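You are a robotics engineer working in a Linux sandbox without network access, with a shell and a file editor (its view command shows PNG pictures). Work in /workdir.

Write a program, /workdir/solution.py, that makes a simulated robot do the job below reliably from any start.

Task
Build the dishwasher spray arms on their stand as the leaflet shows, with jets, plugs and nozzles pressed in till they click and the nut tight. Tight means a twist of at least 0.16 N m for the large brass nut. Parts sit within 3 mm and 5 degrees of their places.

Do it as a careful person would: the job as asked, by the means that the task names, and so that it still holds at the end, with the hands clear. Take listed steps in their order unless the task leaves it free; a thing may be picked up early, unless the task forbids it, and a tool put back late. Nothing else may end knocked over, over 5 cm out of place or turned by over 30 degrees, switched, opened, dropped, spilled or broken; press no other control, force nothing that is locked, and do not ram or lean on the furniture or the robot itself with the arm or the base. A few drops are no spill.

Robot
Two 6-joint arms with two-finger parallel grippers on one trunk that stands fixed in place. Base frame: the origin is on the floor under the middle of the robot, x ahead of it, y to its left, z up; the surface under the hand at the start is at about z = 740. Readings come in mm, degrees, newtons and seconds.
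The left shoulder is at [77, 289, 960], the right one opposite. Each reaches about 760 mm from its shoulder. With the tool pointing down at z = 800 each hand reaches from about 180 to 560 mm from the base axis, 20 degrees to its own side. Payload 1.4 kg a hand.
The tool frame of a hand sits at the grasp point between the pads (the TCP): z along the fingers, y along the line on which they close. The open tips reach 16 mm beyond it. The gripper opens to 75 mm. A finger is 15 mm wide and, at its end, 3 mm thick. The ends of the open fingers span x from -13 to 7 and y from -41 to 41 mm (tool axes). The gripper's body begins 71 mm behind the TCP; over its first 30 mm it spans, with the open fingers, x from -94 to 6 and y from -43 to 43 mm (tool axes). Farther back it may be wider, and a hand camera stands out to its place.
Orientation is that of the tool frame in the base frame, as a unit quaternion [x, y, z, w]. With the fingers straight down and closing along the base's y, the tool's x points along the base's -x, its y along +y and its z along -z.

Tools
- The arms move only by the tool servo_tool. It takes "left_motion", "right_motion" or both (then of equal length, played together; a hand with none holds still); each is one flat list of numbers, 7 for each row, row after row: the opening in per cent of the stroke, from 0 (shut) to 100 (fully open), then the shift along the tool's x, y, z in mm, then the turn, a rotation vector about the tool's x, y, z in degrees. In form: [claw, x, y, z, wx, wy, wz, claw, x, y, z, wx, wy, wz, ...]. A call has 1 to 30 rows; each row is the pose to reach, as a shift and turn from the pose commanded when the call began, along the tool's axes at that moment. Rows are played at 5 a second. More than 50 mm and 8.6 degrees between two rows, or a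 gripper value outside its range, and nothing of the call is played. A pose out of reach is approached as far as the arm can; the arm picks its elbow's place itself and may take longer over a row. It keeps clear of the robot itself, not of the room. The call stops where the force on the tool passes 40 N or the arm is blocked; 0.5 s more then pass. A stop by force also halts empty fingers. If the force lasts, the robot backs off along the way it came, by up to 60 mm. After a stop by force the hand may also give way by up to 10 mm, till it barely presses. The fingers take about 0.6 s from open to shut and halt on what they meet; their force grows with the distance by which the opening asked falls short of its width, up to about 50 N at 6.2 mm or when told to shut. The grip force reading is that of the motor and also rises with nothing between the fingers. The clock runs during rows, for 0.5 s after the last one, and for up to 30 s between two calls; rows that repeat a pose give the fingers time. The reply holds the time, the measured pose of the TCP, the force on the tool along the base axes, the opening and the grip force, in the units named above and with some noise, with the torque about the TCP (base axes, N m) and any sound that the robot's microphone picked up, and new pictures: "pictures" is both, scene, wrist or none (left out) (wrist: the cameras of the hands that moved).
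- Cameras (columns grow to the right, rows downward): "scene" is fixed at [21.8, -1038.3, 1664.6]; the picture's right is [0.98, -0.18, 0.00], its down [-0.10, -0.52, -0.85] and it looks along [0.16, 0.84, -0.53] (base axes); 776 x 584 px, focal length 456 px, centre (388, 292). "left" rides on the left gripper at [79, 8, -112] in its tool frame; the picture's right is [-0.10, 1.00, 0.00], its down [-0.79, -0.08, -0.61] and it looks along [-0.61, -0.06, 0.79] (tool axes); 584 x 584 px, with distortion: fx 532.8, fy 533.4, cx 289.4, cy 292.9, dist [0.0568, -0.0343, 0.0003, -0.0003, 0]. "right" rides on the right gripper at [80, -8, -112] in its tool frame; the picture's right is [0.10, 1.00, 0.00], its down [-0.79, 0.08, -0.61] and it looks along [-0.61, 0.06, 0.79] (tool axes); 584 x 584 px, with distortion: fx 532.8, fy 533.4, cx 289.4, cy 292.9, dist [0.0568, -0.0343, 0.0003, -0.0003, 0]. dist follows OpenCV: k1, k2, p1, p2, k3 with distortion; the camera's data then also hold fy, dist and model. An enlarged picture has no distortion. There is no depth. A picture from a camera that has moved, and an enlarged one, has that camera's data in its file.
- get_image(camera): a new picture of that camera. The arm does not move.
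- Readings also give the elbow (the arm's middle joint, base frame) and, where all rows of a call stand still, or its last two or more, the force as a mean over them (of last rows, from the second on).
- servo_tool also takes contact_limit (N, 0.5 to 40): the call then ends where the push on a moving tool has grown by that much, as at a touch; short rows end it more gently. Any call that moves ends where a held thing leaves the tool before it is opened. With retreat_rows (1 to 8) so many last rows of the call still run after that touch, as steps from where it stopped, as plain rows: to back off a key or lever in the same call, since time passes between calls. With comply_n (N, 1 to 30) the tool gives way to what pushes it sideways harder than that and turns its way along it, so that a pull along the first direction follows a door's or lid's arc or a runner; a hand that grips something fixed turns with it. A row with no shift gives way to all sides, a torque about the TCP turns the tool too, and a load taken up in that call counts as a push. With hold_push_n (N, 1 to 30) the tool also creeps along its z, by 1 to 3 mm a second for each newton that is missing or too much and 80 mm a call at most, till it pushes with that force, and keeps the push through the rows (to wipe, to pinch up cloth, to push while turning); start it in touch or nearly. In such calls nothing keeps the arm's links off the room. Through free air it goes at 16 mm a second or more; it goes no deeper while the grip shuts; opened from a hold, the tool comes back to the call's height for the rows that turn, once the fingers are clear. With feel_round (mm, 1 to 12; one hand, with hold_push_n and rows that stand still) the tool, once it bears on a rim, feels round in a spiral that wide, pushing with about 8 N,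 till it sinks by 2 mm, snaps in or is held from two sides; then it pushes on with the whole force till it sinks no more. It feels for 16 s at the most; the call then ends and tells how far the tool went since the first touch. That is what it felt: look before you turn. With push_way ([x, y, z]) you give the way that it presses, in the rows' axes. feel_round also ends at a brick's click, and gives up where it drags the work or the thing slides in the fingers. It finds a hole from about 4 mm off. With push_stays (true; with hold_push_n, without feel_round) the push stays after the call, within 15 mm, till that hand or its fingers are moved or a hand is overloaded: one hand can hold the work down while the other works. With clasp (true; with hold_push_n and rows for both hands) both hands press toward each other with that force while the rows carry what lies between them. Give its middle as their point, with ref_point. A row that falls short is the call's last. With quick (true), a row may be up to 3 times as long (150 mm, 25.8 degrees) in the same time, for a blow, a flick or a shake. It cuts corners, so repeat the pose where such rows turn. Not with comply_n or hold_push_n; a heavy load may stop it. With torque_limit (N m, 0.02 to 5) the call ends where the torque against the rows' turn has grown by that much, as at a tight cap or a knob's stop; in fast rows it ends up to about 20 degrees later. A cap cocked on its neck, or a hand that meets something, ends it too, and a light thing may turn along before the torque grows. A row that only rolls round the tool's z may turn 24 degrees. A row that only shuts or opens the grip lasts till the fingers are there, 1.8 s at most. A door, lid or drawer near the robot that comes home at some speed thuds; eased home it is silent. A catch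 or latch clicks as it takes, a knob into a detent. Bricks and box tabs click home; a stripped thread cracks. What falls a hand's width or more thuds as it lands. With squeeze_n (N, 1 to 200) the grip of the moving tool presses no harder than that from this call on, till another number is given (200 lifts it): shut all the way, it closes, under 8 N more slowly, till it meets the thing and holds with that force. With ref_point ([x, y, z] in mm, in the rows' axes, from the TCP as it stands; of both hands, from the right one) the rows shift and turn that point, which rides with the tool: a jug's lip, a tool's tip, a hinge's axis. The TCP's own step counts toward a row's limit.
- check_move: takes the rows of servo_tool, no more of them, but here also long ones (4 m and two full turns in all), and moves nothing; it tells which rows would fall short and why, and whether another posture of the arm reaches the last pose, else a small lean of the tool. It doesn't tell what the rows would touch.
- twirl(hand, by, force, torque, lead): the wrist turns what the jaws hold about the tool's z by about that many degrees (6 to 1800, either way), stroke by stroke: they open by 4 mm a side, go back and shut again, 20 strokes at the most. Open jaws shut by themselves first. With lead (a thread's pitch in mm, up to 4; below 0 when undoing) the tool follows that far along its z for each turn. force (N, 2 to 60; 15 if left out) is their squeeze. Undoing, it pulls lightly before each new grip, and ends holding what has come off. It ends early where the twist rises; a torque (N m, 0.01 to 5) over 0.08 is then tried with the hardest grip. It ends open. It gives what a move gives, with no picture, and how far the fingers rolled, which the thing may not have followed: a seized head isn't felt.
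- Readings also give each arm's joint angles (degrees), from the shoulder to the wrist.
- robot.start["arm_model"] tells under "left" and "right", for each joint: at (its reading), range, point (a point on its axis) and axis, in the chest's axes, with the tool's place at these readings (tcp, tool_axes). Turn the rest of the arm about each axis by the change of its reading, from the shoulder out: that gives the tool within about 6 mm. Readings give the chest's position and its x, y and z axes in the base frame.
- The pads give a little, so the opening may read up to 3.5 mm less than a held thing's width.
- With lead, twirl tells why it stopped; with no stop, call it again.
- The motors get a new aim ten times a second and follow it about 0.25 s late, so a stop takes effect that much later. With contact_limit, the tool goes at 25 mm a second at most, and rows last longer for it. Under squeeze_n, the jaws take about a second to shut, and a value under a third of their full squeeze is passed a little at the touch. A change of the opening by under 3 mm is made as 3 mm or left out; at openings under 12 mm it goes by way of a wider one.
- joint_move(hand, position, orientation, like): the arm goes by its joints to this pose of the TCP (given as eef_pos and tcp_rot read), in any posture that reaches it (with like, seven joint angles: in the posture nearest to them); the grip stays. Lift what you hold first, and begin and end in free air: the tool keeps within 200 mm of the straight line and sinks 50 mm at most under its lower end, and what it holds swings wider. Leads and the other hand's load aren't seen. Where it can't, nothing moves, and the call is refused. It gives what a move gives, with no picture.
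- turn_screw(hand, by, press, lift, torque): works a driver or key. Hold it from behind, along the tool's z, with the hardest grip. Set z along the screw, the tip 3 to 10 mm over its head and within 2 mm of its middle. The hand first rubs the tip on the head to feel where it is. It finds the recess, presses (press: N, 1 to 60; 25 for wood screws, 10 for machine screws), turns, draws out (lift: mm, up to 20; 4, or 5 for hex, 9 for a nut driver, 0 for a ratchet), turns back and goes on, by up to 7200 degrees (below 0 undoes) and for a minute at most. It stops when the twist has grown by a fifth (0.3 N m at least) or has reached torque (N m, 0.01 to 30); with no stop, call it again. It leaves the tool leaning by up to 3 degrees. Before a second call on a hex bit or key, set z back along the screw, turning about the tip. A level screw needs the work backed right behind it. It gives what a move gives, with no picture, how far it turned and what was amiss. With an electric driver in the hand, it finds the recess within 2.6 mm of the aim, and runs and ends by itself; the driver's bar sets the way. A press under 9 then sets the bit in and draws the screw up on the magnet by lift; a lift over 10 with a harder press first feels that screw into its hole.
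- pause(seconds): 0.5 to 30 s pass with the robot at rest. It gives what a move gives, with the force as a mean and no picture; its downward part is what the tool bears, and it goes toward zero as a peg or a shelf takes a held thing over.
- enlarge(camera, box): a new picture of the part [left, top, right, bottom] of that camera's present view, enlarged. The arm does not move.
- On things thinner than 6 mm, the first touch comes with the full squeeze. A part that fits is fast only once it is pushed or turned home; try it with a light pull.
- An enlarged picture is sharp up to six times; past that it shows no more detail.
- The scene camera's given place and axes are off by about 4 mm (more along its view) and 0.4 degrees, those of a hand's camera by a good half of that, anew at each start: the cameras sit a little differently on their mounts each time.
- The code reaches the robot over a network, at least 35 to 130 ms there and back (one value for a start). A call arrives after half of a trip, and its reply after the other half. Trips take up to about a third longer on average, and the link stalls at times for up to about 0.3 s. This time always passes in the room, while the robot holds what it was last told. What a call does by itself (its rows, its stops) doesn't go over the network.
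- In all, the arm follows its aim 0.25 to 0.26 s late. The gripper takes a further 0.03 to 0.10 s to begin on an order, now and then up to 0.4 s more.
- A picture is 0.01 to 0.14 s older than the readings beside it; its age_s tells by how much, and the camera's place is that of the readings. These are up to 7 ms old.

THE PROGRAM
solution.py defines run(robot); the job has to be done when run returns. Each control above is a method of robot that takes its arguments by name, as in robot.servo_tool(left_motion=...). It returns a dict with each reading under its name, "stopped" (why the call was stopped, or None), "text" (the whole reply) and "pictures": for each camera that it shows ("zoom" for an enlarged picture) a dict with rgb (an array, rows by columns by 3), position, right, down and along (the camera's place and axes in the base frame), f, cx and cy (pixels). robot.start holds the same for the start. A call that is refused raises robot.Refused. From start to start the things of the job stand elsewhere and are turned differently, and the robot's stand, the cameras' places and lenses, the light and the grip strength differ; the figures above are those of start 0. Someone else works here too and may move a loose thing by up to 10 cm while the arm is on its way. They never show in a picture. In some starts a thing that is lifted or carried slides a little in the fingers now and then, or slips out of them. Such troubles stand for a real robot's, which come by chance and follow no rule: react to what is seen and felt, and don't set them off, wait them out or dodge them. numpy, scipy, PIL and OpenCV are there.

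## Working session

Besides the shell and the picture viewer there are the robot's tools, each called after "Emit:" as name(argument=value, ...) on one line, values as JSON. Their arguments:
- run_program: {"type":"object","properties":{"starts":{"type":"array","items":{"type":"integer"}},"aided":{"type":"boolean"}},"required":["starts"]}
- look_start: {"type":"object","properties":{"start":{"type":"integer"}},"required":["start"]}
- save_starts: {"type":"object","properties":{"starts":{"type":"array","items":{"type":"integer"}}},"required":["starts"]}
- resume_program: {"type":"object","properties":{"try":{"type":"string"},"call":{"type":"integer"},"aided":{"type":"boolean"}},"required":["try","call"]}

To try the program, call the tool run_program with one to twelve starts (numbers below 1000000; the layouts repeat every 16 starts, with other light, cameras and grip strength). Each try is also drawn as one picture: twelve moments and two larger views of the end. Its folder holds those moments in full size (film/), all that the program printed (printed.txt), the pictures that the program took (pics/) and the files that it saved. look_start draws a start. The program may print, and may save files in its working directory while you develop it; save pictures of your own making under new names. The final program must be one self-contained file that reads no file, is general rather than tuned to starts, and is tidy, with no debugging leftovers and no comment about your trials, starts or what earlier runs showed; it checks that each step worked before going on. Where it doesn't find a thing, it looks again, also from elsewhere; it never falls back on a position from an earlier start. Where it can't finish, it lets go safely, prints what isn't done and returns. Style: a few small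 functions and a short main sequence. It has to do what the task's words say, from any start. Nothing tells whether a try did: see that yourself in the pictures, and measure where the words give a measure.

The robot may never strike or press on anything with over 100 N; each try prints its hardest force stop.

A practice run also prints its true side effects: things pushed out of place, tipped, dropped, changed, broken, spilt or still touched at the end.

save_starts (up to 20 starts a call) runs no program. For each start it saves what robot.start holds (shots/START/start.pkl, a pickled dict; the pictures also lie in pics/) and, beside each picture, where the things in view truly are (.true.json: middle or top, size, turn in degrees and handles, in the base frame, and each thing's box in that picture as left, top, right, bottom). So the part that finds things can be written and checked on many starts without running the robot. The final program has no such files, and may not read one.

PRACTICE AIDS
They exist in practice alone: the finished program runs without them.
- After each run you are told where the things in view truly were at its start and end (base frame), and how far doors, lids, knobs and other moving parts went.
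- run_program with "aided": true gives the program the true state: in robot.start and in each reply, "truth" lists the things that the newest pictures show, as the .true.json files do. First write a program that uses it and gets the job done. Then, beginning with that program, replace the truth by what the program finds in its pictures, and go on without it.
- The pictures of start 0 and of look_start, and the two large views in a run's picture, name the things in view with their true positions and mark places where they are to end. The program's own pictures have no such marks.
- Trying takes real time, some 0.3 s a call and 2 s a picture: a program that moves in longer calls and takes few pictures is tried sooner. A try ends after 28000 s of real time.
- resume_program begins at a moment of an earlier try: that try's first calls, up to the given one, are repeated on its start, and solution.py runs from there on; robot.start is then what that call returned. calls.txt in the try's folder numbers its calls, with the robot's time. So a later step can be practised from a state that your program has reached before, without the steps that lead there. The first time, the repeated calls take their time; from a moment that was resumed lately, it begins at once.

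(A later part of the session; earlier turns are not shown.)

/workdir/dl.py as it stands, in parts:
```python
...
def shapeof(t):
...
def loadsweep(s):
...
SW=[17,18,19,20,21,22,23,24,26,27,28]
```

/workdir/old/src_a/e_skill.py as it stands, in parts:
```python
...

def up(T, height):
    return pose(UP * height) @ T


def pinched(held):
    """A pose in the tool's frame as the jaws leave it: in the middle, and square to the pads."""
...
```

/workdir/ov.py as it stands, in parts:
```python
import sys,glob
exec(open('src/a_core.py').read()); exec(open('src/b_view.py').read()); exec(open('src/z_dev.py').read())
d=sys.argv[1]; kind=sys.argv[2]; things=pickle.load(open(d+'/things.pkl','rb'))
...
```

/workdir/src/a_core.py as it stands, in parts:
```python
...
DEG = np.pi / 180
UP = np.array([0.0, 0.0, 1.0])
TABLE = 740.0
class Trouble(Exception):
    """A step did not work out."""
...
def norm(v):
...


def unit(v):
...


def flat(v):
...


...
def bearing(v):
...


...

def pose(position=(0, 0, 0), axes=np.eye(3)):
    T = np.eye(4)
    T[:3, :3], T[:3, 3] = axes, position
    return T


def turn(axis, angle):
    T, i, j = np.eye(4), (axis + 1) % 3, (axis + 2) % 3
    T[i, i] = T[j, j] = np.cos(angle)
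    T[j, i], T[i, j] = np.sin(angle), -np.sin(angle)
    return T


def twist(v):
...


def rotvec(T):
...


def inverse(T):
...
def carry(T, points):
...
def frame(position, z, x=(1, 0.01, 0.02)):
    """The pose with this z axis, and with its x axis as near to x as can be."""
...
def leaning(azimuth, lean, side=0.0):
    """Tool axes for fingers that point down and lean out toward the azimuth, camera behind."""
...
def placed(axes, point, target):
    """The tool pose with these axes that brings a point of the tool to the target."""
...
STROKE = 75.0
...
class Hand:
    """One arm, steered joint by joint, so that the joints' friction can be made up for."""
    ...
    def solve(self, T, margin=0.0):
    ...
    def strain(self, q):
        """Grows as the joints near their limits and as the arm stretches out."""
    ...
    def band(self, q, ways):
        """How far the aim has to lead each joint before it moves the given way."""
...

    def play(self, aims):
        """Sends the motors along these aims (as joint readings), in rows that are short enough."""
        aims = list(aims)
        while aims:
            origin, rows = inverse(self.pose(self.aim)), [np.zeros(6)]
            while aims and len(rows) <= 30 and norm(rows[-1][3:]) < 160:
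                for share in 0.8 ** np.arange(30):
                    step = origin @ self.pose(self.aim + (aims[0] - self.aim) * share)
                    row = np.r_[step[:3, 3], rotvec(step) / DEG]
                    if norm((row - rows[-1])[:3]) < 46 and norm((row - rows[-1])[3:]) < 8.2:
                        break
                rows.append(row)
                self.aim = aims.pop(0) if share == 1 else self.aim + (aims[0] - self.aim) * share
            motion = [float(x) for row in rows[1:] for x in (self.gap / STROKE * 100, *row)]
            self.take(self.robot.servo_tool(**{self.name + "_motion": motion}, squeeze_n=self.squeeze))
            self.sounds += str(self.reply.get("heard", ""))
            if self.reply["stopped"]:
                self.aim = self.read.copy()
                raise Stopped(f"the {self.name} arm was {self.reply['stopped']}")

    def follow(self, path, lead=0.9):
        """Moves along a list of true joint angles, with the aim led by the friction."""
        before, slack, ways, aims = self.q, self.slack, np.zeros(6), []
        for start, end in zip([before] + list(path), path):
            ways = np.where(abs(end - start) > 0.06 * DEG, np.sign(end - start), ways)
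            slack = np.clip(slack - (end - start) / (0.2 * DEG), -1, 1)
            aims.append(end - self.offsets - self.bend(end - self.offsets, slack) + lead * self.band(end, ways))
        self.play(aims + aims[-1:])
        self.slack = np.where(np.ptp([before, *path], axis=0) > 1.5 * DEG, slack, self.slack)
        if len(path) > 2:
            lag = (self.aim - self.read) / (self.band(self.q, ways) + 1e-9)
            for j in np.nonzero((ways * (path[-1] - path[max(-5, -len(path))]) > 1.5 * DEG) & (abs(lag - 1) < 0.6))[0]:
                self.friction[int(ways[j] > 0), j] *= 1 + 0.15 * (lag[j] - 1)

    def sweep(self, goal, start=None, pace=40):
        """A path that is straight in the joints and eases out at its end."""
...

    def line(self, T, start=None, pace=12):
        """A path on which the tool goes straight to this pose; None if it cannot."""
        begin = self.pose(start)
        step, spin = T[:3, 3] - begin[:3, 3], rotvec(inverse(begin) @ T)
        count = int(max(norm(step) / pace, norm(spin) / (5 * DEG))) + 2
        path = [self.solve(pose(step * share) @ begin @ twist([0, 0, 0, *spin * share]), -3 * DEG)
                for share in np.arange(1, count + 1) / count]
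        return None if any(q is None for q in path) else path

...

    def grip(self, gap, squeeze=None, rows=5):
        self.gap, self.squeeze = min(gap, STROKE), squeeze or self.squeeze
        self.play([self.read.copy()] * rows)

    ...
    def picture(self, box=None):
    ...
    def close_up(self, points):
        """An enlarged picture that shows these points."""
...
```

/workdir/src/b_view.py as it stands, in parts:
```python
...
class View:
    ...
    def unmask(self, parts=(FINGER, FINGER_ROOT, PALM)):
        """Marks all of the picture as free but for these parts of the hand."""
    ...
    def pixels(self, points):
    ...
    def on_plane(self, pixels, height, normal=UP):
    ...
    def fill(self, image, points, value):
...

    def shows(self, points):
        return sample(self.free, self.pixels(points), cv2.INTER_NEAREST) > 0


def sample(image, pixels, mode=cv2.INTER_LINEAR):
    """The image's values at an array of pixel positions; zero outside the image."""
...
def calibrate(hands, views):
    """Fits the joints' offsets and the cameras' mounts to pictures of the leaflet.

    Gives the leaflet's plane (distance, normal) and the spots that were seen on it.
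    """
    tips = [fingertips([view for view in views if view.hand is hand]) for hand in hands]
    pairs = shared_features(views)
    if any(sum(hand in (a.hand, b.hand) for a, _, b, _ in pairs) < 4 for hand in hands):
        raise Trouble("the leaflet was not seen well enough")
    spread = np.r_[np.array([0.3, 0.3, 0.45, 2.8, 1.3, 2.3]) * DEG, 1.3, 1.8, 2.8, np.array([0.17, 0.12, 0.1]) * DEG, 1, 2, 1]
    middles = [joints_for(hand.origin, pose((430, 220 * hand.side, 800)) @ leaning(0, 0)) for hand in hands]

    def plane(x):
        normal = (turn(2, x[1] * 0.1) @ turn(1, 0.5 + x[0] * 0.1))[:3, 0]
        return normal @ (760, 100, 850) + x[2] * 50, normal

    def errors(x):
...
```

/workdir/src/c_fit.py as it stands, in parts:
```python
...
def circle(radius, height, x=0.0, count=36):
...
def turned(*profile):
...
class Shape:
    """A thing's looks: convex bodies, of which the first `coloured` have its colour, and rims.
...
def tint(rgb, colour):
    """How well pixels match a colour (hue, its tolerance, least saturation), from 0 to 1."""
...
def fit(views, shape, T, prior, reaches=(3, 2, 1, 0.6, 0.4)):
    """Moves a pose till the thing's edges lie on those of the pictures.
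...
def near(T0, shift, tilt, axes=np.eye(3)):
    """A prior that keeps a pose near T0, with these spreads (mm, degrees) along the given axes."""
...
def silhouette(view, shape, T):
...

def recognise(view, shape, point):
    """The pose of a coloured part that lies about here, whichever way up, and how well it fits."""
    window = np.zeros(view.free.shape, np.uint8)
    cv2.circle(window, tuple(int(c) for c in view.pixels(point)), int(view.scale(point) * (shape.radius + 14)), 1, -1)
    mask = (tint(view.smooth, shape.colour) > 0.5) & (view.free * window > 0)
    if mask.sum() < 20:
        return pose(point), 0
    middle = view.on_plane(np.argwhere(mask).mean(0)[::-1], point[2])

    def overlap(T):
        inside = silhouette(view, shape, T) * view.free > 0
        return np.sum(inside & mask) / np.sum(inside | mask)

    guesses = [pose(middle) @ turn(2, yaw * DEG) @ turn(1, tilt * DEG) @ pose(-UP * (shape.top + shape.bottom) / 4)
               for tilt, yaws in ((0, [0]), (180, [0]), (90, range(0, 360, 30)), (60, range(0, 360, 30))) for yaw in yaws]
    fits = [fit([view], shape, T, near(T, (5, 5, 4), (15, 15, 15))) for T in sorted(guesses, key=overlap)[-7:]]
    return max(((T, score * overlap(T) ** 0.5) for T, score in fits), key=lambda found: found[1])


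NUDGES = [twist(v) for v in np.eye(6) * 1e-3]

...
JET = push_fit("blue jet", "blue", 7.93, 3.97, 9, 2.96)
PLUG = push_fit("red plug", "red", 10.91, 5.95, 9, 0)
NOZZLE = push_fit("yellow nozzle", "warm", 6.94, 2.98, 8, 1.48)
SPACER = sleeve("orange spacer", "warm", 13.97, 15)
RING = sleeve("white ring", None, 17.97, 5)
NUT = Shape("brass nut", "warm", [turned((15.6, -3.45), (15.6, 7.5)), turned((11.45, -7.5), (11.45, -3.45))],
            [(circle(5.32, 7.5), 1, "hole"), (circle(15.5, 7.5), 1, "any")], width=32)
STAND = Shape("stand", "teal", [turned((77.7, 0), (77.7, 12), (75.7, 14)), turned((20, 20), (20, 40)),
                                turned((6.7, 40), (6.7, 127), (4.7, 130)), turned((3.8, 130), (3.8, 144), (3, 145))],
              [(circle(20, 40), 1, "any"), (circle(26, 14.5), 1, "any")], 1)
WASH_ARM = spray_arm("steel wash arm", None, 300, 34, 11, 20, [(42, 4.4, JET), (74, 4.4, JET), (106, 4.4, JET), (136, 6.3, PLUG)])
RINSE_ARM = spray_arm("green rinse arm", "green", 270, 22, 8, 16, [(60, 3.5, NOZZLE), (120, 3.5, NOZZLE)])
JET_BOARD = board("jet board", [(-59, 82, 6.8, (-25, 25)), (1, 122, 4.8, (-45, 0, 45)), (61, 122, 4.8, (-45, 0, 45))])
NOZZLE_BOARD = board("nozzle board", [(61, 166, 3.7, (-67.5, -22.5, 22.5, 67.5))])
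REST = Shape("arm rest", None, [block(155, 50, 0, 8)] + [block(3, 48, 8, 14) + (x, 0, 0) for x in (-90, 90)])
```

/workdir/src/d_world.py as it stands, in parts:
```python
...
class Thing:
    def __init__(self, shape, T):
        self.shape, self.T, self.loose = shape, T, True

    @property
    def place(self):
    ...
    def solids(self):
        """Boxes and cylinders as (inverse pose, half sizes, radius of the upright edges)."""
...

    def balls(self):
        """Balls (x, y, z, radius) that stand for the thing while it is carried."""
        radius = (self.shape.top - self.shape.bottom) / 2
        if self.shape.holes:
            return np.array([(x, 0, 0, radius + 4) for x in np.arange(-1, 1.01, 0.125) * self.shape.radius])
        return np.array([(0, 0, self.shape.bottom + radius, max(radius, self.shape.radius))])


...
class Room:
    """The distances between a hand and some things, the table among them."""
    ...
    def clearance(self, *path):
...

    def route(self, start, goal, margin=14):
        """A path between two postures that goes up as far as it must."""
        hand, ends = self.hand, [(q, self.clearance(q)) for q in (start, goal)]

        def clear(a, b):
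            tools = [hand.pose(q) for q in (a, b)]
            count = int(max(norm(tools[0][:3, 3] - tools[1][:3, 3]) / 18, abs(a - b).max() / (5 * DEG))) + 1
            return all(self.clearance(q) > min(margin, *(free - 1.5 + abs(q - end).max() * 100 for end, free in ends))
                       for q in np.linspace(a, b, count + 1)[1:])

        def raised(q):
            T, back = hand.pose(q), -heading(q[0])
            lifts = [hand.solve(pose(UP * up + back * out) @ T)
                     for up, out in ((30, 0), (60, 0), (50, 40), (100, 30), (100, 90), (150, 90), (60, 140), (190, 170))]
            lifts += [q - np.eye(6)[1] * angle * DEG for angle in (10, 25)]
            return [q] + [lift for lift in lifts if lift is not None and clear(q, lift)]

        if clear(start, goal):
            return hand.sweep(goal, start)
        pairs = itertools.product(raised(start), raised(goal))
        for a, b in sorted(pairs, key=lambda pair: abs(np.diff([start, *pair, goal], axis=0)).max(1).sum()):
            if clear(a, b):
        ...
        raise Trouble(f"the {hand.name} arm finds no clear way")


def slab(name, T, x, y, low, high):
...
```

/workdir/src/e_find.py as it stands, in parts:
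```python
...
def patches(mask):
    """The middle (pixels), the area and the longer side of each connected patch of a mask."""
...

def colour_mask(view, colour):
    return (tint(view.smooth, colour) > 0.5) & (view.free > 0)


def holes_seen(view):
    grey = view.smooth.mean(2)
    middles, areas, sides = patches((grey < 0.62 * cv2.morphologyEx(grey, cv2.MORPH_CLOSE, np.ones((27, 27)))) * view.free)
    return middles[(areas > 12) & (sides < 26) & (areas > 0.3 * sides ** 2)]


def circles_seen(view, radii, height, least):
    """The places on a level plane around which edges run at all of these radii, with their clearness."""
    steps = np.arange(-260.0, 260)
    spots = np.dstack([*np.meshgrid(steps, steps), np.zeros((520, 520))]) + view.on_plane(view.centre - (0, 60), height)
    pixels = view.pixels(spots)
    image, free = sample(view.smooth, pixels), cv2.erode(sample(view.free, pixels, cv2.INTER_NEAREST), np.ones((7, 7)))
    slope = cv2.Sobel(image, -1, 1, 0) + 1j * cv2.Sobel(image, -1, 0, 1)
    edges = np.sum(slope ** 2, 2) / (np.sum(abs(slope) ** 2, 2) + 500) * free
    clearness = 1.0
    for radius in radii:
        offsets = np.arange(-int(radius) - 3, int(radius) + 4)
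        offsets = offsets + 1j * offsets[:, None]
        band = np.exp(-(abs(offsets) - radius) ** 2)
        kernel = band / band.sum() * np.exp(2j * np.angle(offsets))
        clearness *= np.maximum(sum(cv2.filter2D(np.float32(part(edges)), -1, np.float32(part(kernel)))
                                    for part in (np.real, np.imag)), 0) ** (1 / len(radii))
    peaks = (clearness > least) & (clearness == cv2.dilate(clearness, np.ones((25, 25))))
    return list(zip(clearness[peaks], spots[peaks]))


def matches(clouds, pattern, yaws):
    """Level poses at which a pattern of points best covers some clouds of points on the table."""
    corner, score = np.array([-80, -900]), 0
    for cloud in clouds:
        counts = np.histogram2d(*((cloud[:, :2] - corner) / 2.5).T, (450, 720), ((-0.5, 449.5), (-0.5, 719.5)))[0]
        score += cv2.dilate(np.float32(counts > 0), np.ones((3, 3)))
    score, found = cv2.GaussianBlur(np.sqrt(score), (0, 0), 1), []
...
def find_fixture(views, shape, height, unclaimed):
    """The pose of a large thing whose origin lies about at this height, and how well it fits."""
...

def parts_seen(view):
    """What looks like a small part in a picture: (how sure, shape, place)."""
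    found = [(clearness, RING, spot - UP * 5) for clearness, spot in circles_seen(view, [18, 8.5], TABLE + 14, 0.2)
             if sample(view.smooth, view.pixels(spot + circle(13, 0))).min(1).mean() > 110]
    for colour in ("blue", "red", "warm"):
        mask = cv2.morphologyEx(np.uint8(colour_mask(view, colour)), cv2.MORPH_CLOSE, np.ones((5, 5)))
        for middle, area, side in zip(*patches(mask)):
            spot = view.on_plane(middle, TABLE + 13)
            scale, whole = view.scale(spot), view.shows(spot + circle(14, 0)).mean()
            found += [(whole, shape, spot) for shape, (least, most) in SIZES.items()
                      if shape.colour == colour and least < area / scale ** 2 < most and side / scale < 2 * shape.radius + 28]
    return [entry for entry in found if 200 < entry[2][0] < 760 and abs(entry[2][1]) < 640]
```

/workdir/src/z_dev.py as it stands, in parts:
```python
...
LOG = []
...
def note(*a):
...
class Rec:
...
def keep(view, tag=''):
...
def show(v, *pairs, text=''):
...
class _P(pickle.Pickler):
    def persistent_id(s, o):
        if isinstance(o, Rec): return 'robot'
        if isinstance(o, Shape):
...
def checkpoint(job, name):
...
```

View /workdir/v/m.png

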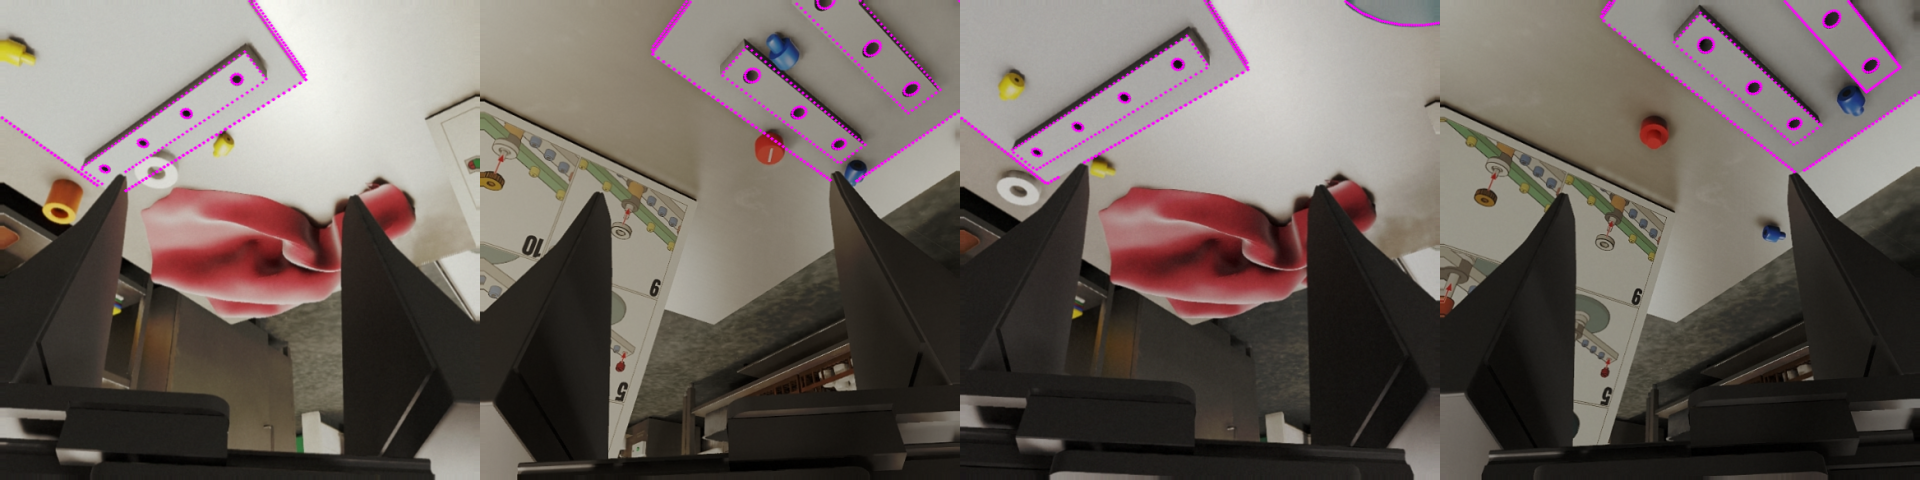

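```bash
cd /workdir; python - <<'E'
s=open('src/c_fit.py').read()
a=s.index('def recognise'); b=s.index('NUDGES = ')
s=s[:a]+'''def colour_mask(view, colour):
    return (tint(view.smooth, colour) > 0.5) & (view.free > 0)


def recognise(view, shape, point):
    """The pose of a small part that lies about here, whichever way up, and how well it fits."""
    if not shape.colour:
        starts = [pose(point) @ turn(axis, tilt * DEG) for axis, tilt in ((0, 0), (0, 18), (0, -18), (1, 18), (1, -18))]
        return max((fit([view], shape, T, near(T, (5, 5, 4), (9, 9, 9))) for T in starts), key=best_fit)
    scale, mask = view.scale(point), np.zeros(view.free.shape, np.uint8)
    outlines = cv2.findContours(np.uint8(colour_mask(view, shape.colour) & view.disc(point, 24)), cv2.RETR_EXTERNAL, 1)[0]
    depth = cv2.distanceTransform(cv2.drawContours(mask, outlines, -1, 1, -1), cv2.DIST_L2, 3)
    if not 0.3 * shape.radius < depth.max() / scale < 1.5 * shape.radius + 2:
        return pose(point), 0
    cores = cv2.connectedComponents(np.uint8(depth > 0.7 * depth.max()))[1]
    middle = view.on_plane(np.argwhere(cores == cores.flat[depth.argmax()]).mean(0)[::-1], point[2])
    mask = (mask > 0) & view.disc(middle, np.hypot(shape.radius, shape.top) + 5)

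    def overlap(T):
        inside = silhouette(view, shape, T) * view.free > 0
        return np.count_nonzero(inside & mask) / max(np.count_nonzero(inside | mask), 1)

    starts = [pose(middle) @ turn(2, yaw * DEG) @ turn(1, tilt * DEG)
              for tilt, yaws in ((0, [0]), (180, [0]), (90, range(0, 360, 30)), (60, range(0, 360, 30))) for yaw in yaws]
    starts = starts[:2] + sorted(starts[2:], key=overlap)[-6:]
    rough = [fit([view], shape, T, near(T, (5, 5, 4), (15, 15, 15)), (3, 2, 1)) for T in starts]
    fits = [fit([view], shape, T, near(pose(middle, T[:3, :3]), (5, 5, 4), (15, 15, 15)), (1, 0.6, 0.4))
            for T, _ in sorted(rough, key=best_fit)[-3:]]
    return max(((T, score * overlap(T) ** 0.5) for T, score in fits), key=best_fit)


def best_fit(found):
    return found[1]


'''+s[b:]
s=s.replace('''WASH_ARM = spray''','''PIN = Shape("spindle's end", None, [turned((3.9, 130), (3.9, 144), (3, 145))],
            [(circle(radius, height), 1, "any") for radius, height in ((3, 145), (4.7, 130), (6.7, 128))])
WASH_ARM = spray''')
s=s.rstrip()+'\nPUSH_FITS = (JET, PLUG, NOZZLE)\nPARTS = (*PUSH_FITS, SPACER, NUT, RING)\n'
open('src/c_fit.py','w').write(s)

s=open('src/b_view.py').read()
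s=s.replace('''    def shows(self, points):''','''    def disc(self, point, radius):
        centre = tuple(int(c) for c in self.pixels(point))
        return cv2.circle(np.zeros_like(self.free), centre, int(self.scale(point) * radius), 1, -1) > 0

    def hide(self, shape, T, margin=0.6):
        for body in shape.bodies:
            self.fill(self.free, carry(T, body + unit(body - body.mean(0)) * margin), 0)

    def shows(self, points):''')
open('src/b_view.py','w').write(s)

s=open('src/e_find.py').read()
s=s.replace('''def colour_mask(view, colour):
    return (tint(view.smooth, colour) > 0.5) & (view.free > 0)


''','')
s=s.replace('key=lambda found: found[1]','key=best_fit')
s=s.replace('''    clearness = 1.0
''','''    answers = []
''').replace('''        clearness *= np.maximum(sum(cv2.filter2D(np.float32(part(edges)), -1, np.float32(part(kernel)))
                                    for part in (np.real, np.imag)), 0) ** (1 / len(radii))
''','''        answers.append(sum(cv2.filter2D(np.float32(part(edges)), -1, np.float32(part(kernel))) for part in (np.real, np.imag)))
    clearness = np.min(answers, axis=0)
''')
s=s[:s.index('SIZES =')]+'''def parts_seen(view):
    """The colours and the places of what looks like a small part in a picture."""
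    found = [(None, spot - UP * 5) for _, spot in circles_seen(view, [18, 8.5], TABLE + 14, 0.33)
             if np.percentile(sample(view.smooth, view.pixels(spot + circle(13, 0))).min(1), 12) > 105]
    for colour, most in (("blue", 600), ("red", 1000), ("warm", 1700)):
        mask = cv2.morphologyEx(np.uint8(colour_mask(view, colour)), cv2.MORPH_CLOSE, np.ones((5, 5)))
        for middle, area, side in zip(*patches(mask)):
            spot = view.on_plane(middle, TABLE + 13)
            if 80 < area / view.scale(spot) ** 2 < most and side / view.scale(spot) < 62:
                found.append((colour, spot))
    return [(colour, spot) for colour, spot in found
            if 200 < spot[0] < 760 and abs(spot[1]) < 640 and view.shows(spot + circle(13, 0)).mean() > 0.85]
'''
open('src/e_find.py','w').write(s)

s=open('src/d_world.py').read()
s=s.replace('''        self.shape, self.T, self.loose = shape, T, True
''','''        self.shape, self.T, self.view = shape, T, None
''')
s=s.replace('''    def balls(self):''','''    def top_at(self, points):
        """The height of the thing's top over these points; zero beside it."""
        heights = np.zeros(len(points))
        for to_solid, half, rounding in self.solids():
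            inside = norm(np.maximum(abs(carry(to_solid, points)) - half, 0)[:, :2]) <= rounding
            heights = np.maximum(heights, inside * (inverse(to_solid)[2, 3] + half[2]))
        return heights

    def balls(self):''')
s=s.replace('''    def route(self''','''    def cost(self, T, heights=(0, 18, 45), least=0.0):
        """How awkward it is for the tool to come straight down to this pose."""
        path = []
        for height in heights:
            path.append(self.hand.solve(up(T, height), 3 * DEG))
            if path[-1] is None:
                return np.inf
        crowding = 0
        for q in path:
            gaps = self.gaps(q)
            if gaps.min() < least:
                return np.inf
            crowding = max(crowding, np.sum(np.exp(-gaps / 2)))
        return crowding + max(self.hand.strain(q) for q in path)

    def route(self''')
open('src/d_world.py','w').write(s)

s=open('src/a_core.py').read()
s=s.replace('''def turn(axis, angle):''','''def up(T, height):
    return pose(UP * height) @ T


def turn(axis, angle):''')
s=s.replace('''def pose(position''','''def half_turn(angle):
    """The smallest turn that does the same to a bar."""
    return (angle + np.pi / 2) % np.pi - np.pi / 2


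def pose(position''')
s=s.replace('def play(self, aims):','def play(self, aims, **limits):').replace('squeeze_n=self.squeeze))','squeeze_n=self.squeeze, **limits))')
s=s.replace('def follow(self, path, lead=0.9):','def follow(self, path, **limits):').replace('+ lead * self.band(end, ways))\n        self.play(aims + aims[-1:])','+ 0.9 * self.band(end, ways))\n        self.play(aims + aims[-1:], **limits)')
s=s.replace('''        """Moves along a list of true joint angles, with the aim led by the friction."""
''','''        """Moves along a list of true joint angles, with the aim led by the friction."""
        if any(q is None for q in path):
            raise Trouble(f"the {self.name} arm cannot reach that far")
''')
a=s.index('    def line(self'); b=s.index('    def grip(')
s=s[:a]+'''    def glide(self, T, pace=12):
        """Moves the tool straight to this pose."""
        begin = self.pose()
        step, spin = T[:3, 3] - begin[:3, 3], rotvec(inverse(begin) @ T)
        count = int(max(norm(step) / pace, norm(spin) / (5 * DEG))) + 2
        self.follow([self.solve(pose(step * share) @ begin @ twist([0, 0, 0, *spin * share]), -3 * DEG)
                     for share in np.arange(1, count + 1) / count])

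    def slide(self, shift):
        self.glide(pose(shift) @ self.pose())

'''+s[b:]
open('src/a_core.py','w').write(s)
E
cat > src/f_bench.py <<'E'


# ---------------------------------------------------------------- looking about

LARGE = {STAND: 0, RINSE_ARM: 22, WASH_ARM: 25, JET_BOARD: 0, NOZZLE_BOARD: 0}      # heights over the table
LOOKOUTS = [np.array([x, y * side, TABLE]) for side in (-1, 1)
            for x, y in ((560, 70), (340, 70), (340, 270), (380, 450), (560, 440), (580, 270))]


class Bench:
    """The two hands and what is known of the things on the table."""

    def __init__(self, robot):
        self.hands = [Hand(robot, name) for name in ("left", "right")]
        self.table = slab("table", pose((600, 0, TABLE)), 900, 900, -40, 0)
        self.leaflet = None
        self.things = [self.table]
        self.built = []             # the things that are on the spindle
        self.last_seen = {}         # for each shape, where one went missing

    def loose(self, *shapes):
        return [thing for thing in self.things if thing.shape in shapes and thing not in self.built]

    def forget(self, thing):
        self.things.remove(thing)
        self.last_seen[thing.shape] = flat(thing.place) + UP * TABLE

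    def floor(self, points):
        """The height of what a small part would lie on at these points."""
        under = [self.table] + self.loose(STAND, JET_BOARD, NOZZLE_BOARD, REST)
        return np.max([thing.top_at(points) for thing in under], axis=0)

    def room(self, hand, *skip, gap=None):
        return Room([thing for thing in self.things if thing not in skip], hand, gap, hand.load)

    def park(self, hand):
        q = np.array([45 * hand.side, -14, 32, 62, 0, 0]) * DEG
        if abs(q - hand.q).max() > 5 * DEG:
            hand.follow(self.room(hand).route(hand.q, q))

    def travel(self, hand, q):
        """Moves one hand to a posture, with the other one out of its way."""
        if q is None:
            raise Trouble(f"the {hand.name} arm cannot reach that far")
        self.park(self.hands[hand.side > 0])
        hand.follow(self.room(hand).route(hand.q, q))

    def sight(self, point, distance, aside):
        """A picture from above a point, with the hand turned by about `aside` from straight ahead."""
        hand = next((hand for hand in self.hands if hand.load), self.hands[int(point[1] < 0)])
        spot, ways = carry(hand.mount @ turn(0, 0.2), UP * distance), []
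        for azimuth, lean in itertools.product(np.arange(-90, 91, 22.5) * DEG, np.arange(-35, 46, 10) * DEG):
            q = hand.solve(placed(leaning(bearing(point - hand.base) + azimuth, lean), spot, point), 4 * DEG)
            if q is not None:
                ways.append((hand.strain(q) + lean + 0.4 * abs(azimuth - aside * hand.side), q))
        hand.gap = hand.gap if hand.load else STROKE
        room = self.room(hand)
        self.travel(hand, next((q for _, q in sorted(ways, key=cheapest) if room.clearance(q) > 15), None))
        return hand.picture()

    def unclaimed(self, points):
        """Which of these points lie neither behind the leaflet nor on the stand or a spray arm."""
        local = carry(inverse(self.leaflet.T), points)
        free = (local[:, 2] < -10) | (abs(local[:, 1]) > 260)
        for thing in self.loose(WASH_ARM, RINSE_ARM):
            free &= thing.top_at(points) == 0
        return free

    def hide_known(self, view, margin):
        for thing in self.loose(*PARTS, WASH_ARM, RINSE_ARM) + self.built:
            if view.scale(thing.place) < 40:
                view.hide(thing.shape, thing.T, margin)

    def scan(self, point, aside):
        """Looks down on a point from high up, and notes the small parts that are not yet known."""
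        view = self.sight(point, 370, aside)
        keep(view, 'sweep')  #D
        for colour, spot in parts_seen(view):
            self.hide_known(view, 3)
            if view.shows(spot[None])[0] and self.unclaimed(spot[None])[0]:
                self.identify(view.hand, colour, spot)
        view.unmask()
        return view

    def identify(self, hand, colour, spot):
        """Takes a close look at a spot, and notes the parts of this colour that lie there."""
        view = hand.close_up(spot + circle(34, 0))
        for _ in range(3 if colour else 1):
            self.hide_known(view, 1.2)
            T, score, shape = max(((*recognise(view, shape, spot), shape) for shape in PARTS if shape.colour == colour), key=best_fit)
            if score: note('identify', shape.name, T[:3, 3], T[:3, 2], score); show(view, (shape, T), text='%s %.2f' % (shape.name[-6:], score))  #D
            if score < (0.42 if colour else 0.55):
                return
            part = Thing(shape, T @ turn(0, np.pi) if shape in (RING, SPACER) and T[2, 2] < 0 else T)
            part.view = view
            self.things.append(part)

    def anchor(self):
        """Puts the parts that were just seen where their pictures show them on the table or a board."""
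        for part in self.loose(*PARTS):
            view, part.view = part.view, None
            if view is None:
                continue
            ray, floor = part.place - view.eye, self.floor(part.place[None])[0]
            drop = floor - carry(part.T, part.shape.cloud)[:, 2].min()
            part.T = pose(ray / ray[2] * drop * (abs(drop) < 5)) @ part.T
            for board in self.loose(JET_BOARD, NOZZLE_BOARD):
                T, score = fit([view], board.shape, board.T, near(board.T, (0.5, 0.5, 0.01), (0.003,) * 3), (3.5, 2, 1))
                if score > 0.3:
                    part.T = board.T @ inverse(T) @ part.T
                    note('anchor', part.shape.name, part.place, drop, (board.T - T)[:3, 3], score)  #D

    def locate(self, shape, views):
        """Notes a large thing if these pictures show it."""
        T, score = find_fixture(views, shape, TABLE + LARGE[shape], self.unclaimed)
        note('locate', shape.name, None if T is None else T[:3, 3], score)  #D
        if score > 0.25:
            self.things.append(Thing(shape, T))

    def survey(self):
        """Finds the things of the job."""
        self.things.append(unknown := slab("not yet seen", self.table.T, 900, 900, 0, 155))
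        views = []
        for aside in (1.3, -1.3, 0):
            views += [self.scan(point, aside) for point in LOOKOUTS]
            for shape in LARGE:
                if not self.loose(shape):
                    self.locate(shape, views)
            if all(self.loose(shape) for shape in LARGE):
                break
        self.things.remove(unknown)
        for shape in (STAND, WASH_ARM, RINSE_ARM):
            if not self.loose(shape):
                raise Trouble(f"the {shape.name} was not found")
        steel, green = self.loose(WASH_ARM)[0], self.loose(RINSE_ARM)[0]
        self.things.append(Thing(REST, steel.T @ pose((0, 30 * np.sign(carry(inverse(steel.T), green.place)[1]), -25))))
        self.anchor()

    def search(self, shape):
        """The loose things of this shape; if none is known, looks about till one is found."""
        places, views = [(point, aside) for aside in (-1.3, 0, 1.3) for point in LOOKOUTS], []
        if shape in self.last_seen:
            lost = self.last_seen[shape]
            places[:12] = sorted(places[:12], key=lambda place: norm(place[0] - lost))
            places[:0] = [(lost, 1.0), (lost, -1.0)]
        elif shape.colour in ("blue", "red"):
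            places[:12] = places[11::-1]
        for point, aside in places:
            if self.loose(shape):
                break
            try:
                views.append(self.scan(point, aside))
            except Trouble:
                continue
            if shape in LARGE:
                self.locate(shape, views[-3:])
            self.anchor()
        if not self.loose(shape):
            raise Trouble(f"no {shape.name} was found")
        return self.loose(shape)


def leaflet_postures(hand, target):
    """Postures, high over the table, that show the leaflet with every joint at many angles."""
    postures = []
    for x, y, z, roll in ((300, 60, 1120, 0), (330, 260, 1100, 75), (420, 160, 1030, -40), (330, -20, 1020, -80),
                          (430, 10, 1120, 45), (360, 330, 1000, 0), (260, 160, 1060, 100), (400, 230, 1150, -90)):
        eye = np.array([x, y * hand.side, z])
        level = frame(eye, target - eye, np.cross(UP, target - eye))
        rolled = (hand.solve(level @ turn(2, roll * hand.side * share * DEG) @ turn(0, -0.17) @ inverse(hand.mount), 2 * DEG)
                  for share in (1, 0.8, 0.6, 0.3))
        postures += [q for q in rolled if q is not None and hand.pose(q)[2, 3] > 915][:1]
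    return sorted(postures, key=lambda q: q[5])


def find_leaflet(bench):
    """Looks at the leaflet from many sides, which also calibrates the arms and their cameras."""
    views = []
    for y in (110, -120, 300):
        for hand in bench.hands:
            bench.park(bench.hands[hand.side > 0])
            for q in leaflet_postures(hand, np.array([760, y, 860])):
                hand.follow(hand.sweep(q))
                views.append(hand.picture())
        if found := calibrate(bench.hands, views):
            (_, normal), spots = found
            bench.leaflet = slab("leaflet", frame(np.median(spots, 0), normal, UP), 190, 260, -3, 20)
            bench.things.append(bench.leaflet)
            return
    raise Trouble("the leaflet was not found")
E
sed -i 's/        raise Trouble("the leaflet was not seen well enough")/        return None/; s/Gives the leaflet.s plane (distance, normal) and the spots that were seen on it\./Gives the leaflet'"'"'s plane (distance, normal) and the spots seen on it; None if too little of it shows./' src/b_view.py
cat > src/x1.py <<'E'
def run(robot):
    rb = Rec(robot, 1500)
    try:
        b = Bench(rb); find_leaflet(b); b.survey(); checkpoint(b, 'surveyed')
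        seen = {(t['name'], tuple(t['centre'])): t for t in rb.start['truth'] + [t for n, k, o in LOG for t in o.get('truth', [])] if t['centre'][2] > 700}
        pickle.dump(list(seen.values()), open('things.pkl', 'wb'))
    except Exception as e:
        import traceback; note(traceback.format_exc()[-900:])
E
python - <<'E'
s=open('/workdir/src/z_dev.py').read()
s=s.replace("        if isinstance(o, Rec): return 'robot'","        if isinstance(o, Rec) or type(o).__name__ == 'FakeRobot': return 'robot'")
open('/workdir/src/z_dev.py','w').write(s)
E
./mk.sh x1; cat > t2.py <<'E'
from dl import *
for s in SW[:6]:
    b,V,tr_=loadsweep(s); P=[t for t in tr_ if shapeof(t)]
    C=[(c,p) for v in V[:12] for c,p in parts_seen(v) if carry(inverse(b.leaflet.T),p)[2]<-10]
    print(s,[sum(norm(p[:2]-t['centre'][:2])<11 for c,p in C if c is None) for t in P if shapeof(t) is RING],'false rings',sum(c is None and all(norm(p[:2]-t['centre'][:2])>11 for t in P if shapeof(t) is RING) for c,p in C),'miss',[t['name'] for t in P if not any(norm(p[:2]-t['centre'][:2])<13 and c==shapeof(t).colour for c,p in C)],len(C))
v=V[2]
for c,p in parts_seen(v):
    for sh in PARTS:
        if sh.colour==c: t0=time.time(); T,sc=recognise(v,sh,p); print(sh.name,T[:3,3],T[:3,2],'%.2f %.2fs'%(sc,time.time()-t0))
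E
timeout 200 python t2.py | sed 's/np.int64//g'
```

```text
17 [(3), (1)] false rings 2 miss [] 33
18 [(3), (2)] false rings 3 miss ['large brass nut'] 32
19 [(2), (1)] false rings 0 miss [] 33
20 [(2), (2)] false rings 5 miss [] 35
21 [(1), (1)] false rings 4 miss [] 37
22 [(1), (1)] false rings 3 miss [] 34
white ring [ 278.92 -278.73  751.92] [0.1  0.24 0.96] 0.69 0.14s
yellow nozzle [ 416.22 -281.28  757.06] [ 0.32 -0.13 -0.94] 0.35 0.18s
orange spacer [ 415.09 -282.77  753.  ] [0. 0. 1.] 0.00 0.01s
brass nut [ 415.09 -282.77  753.  ] [0. 0. 1.] 0.00 0.01s
```

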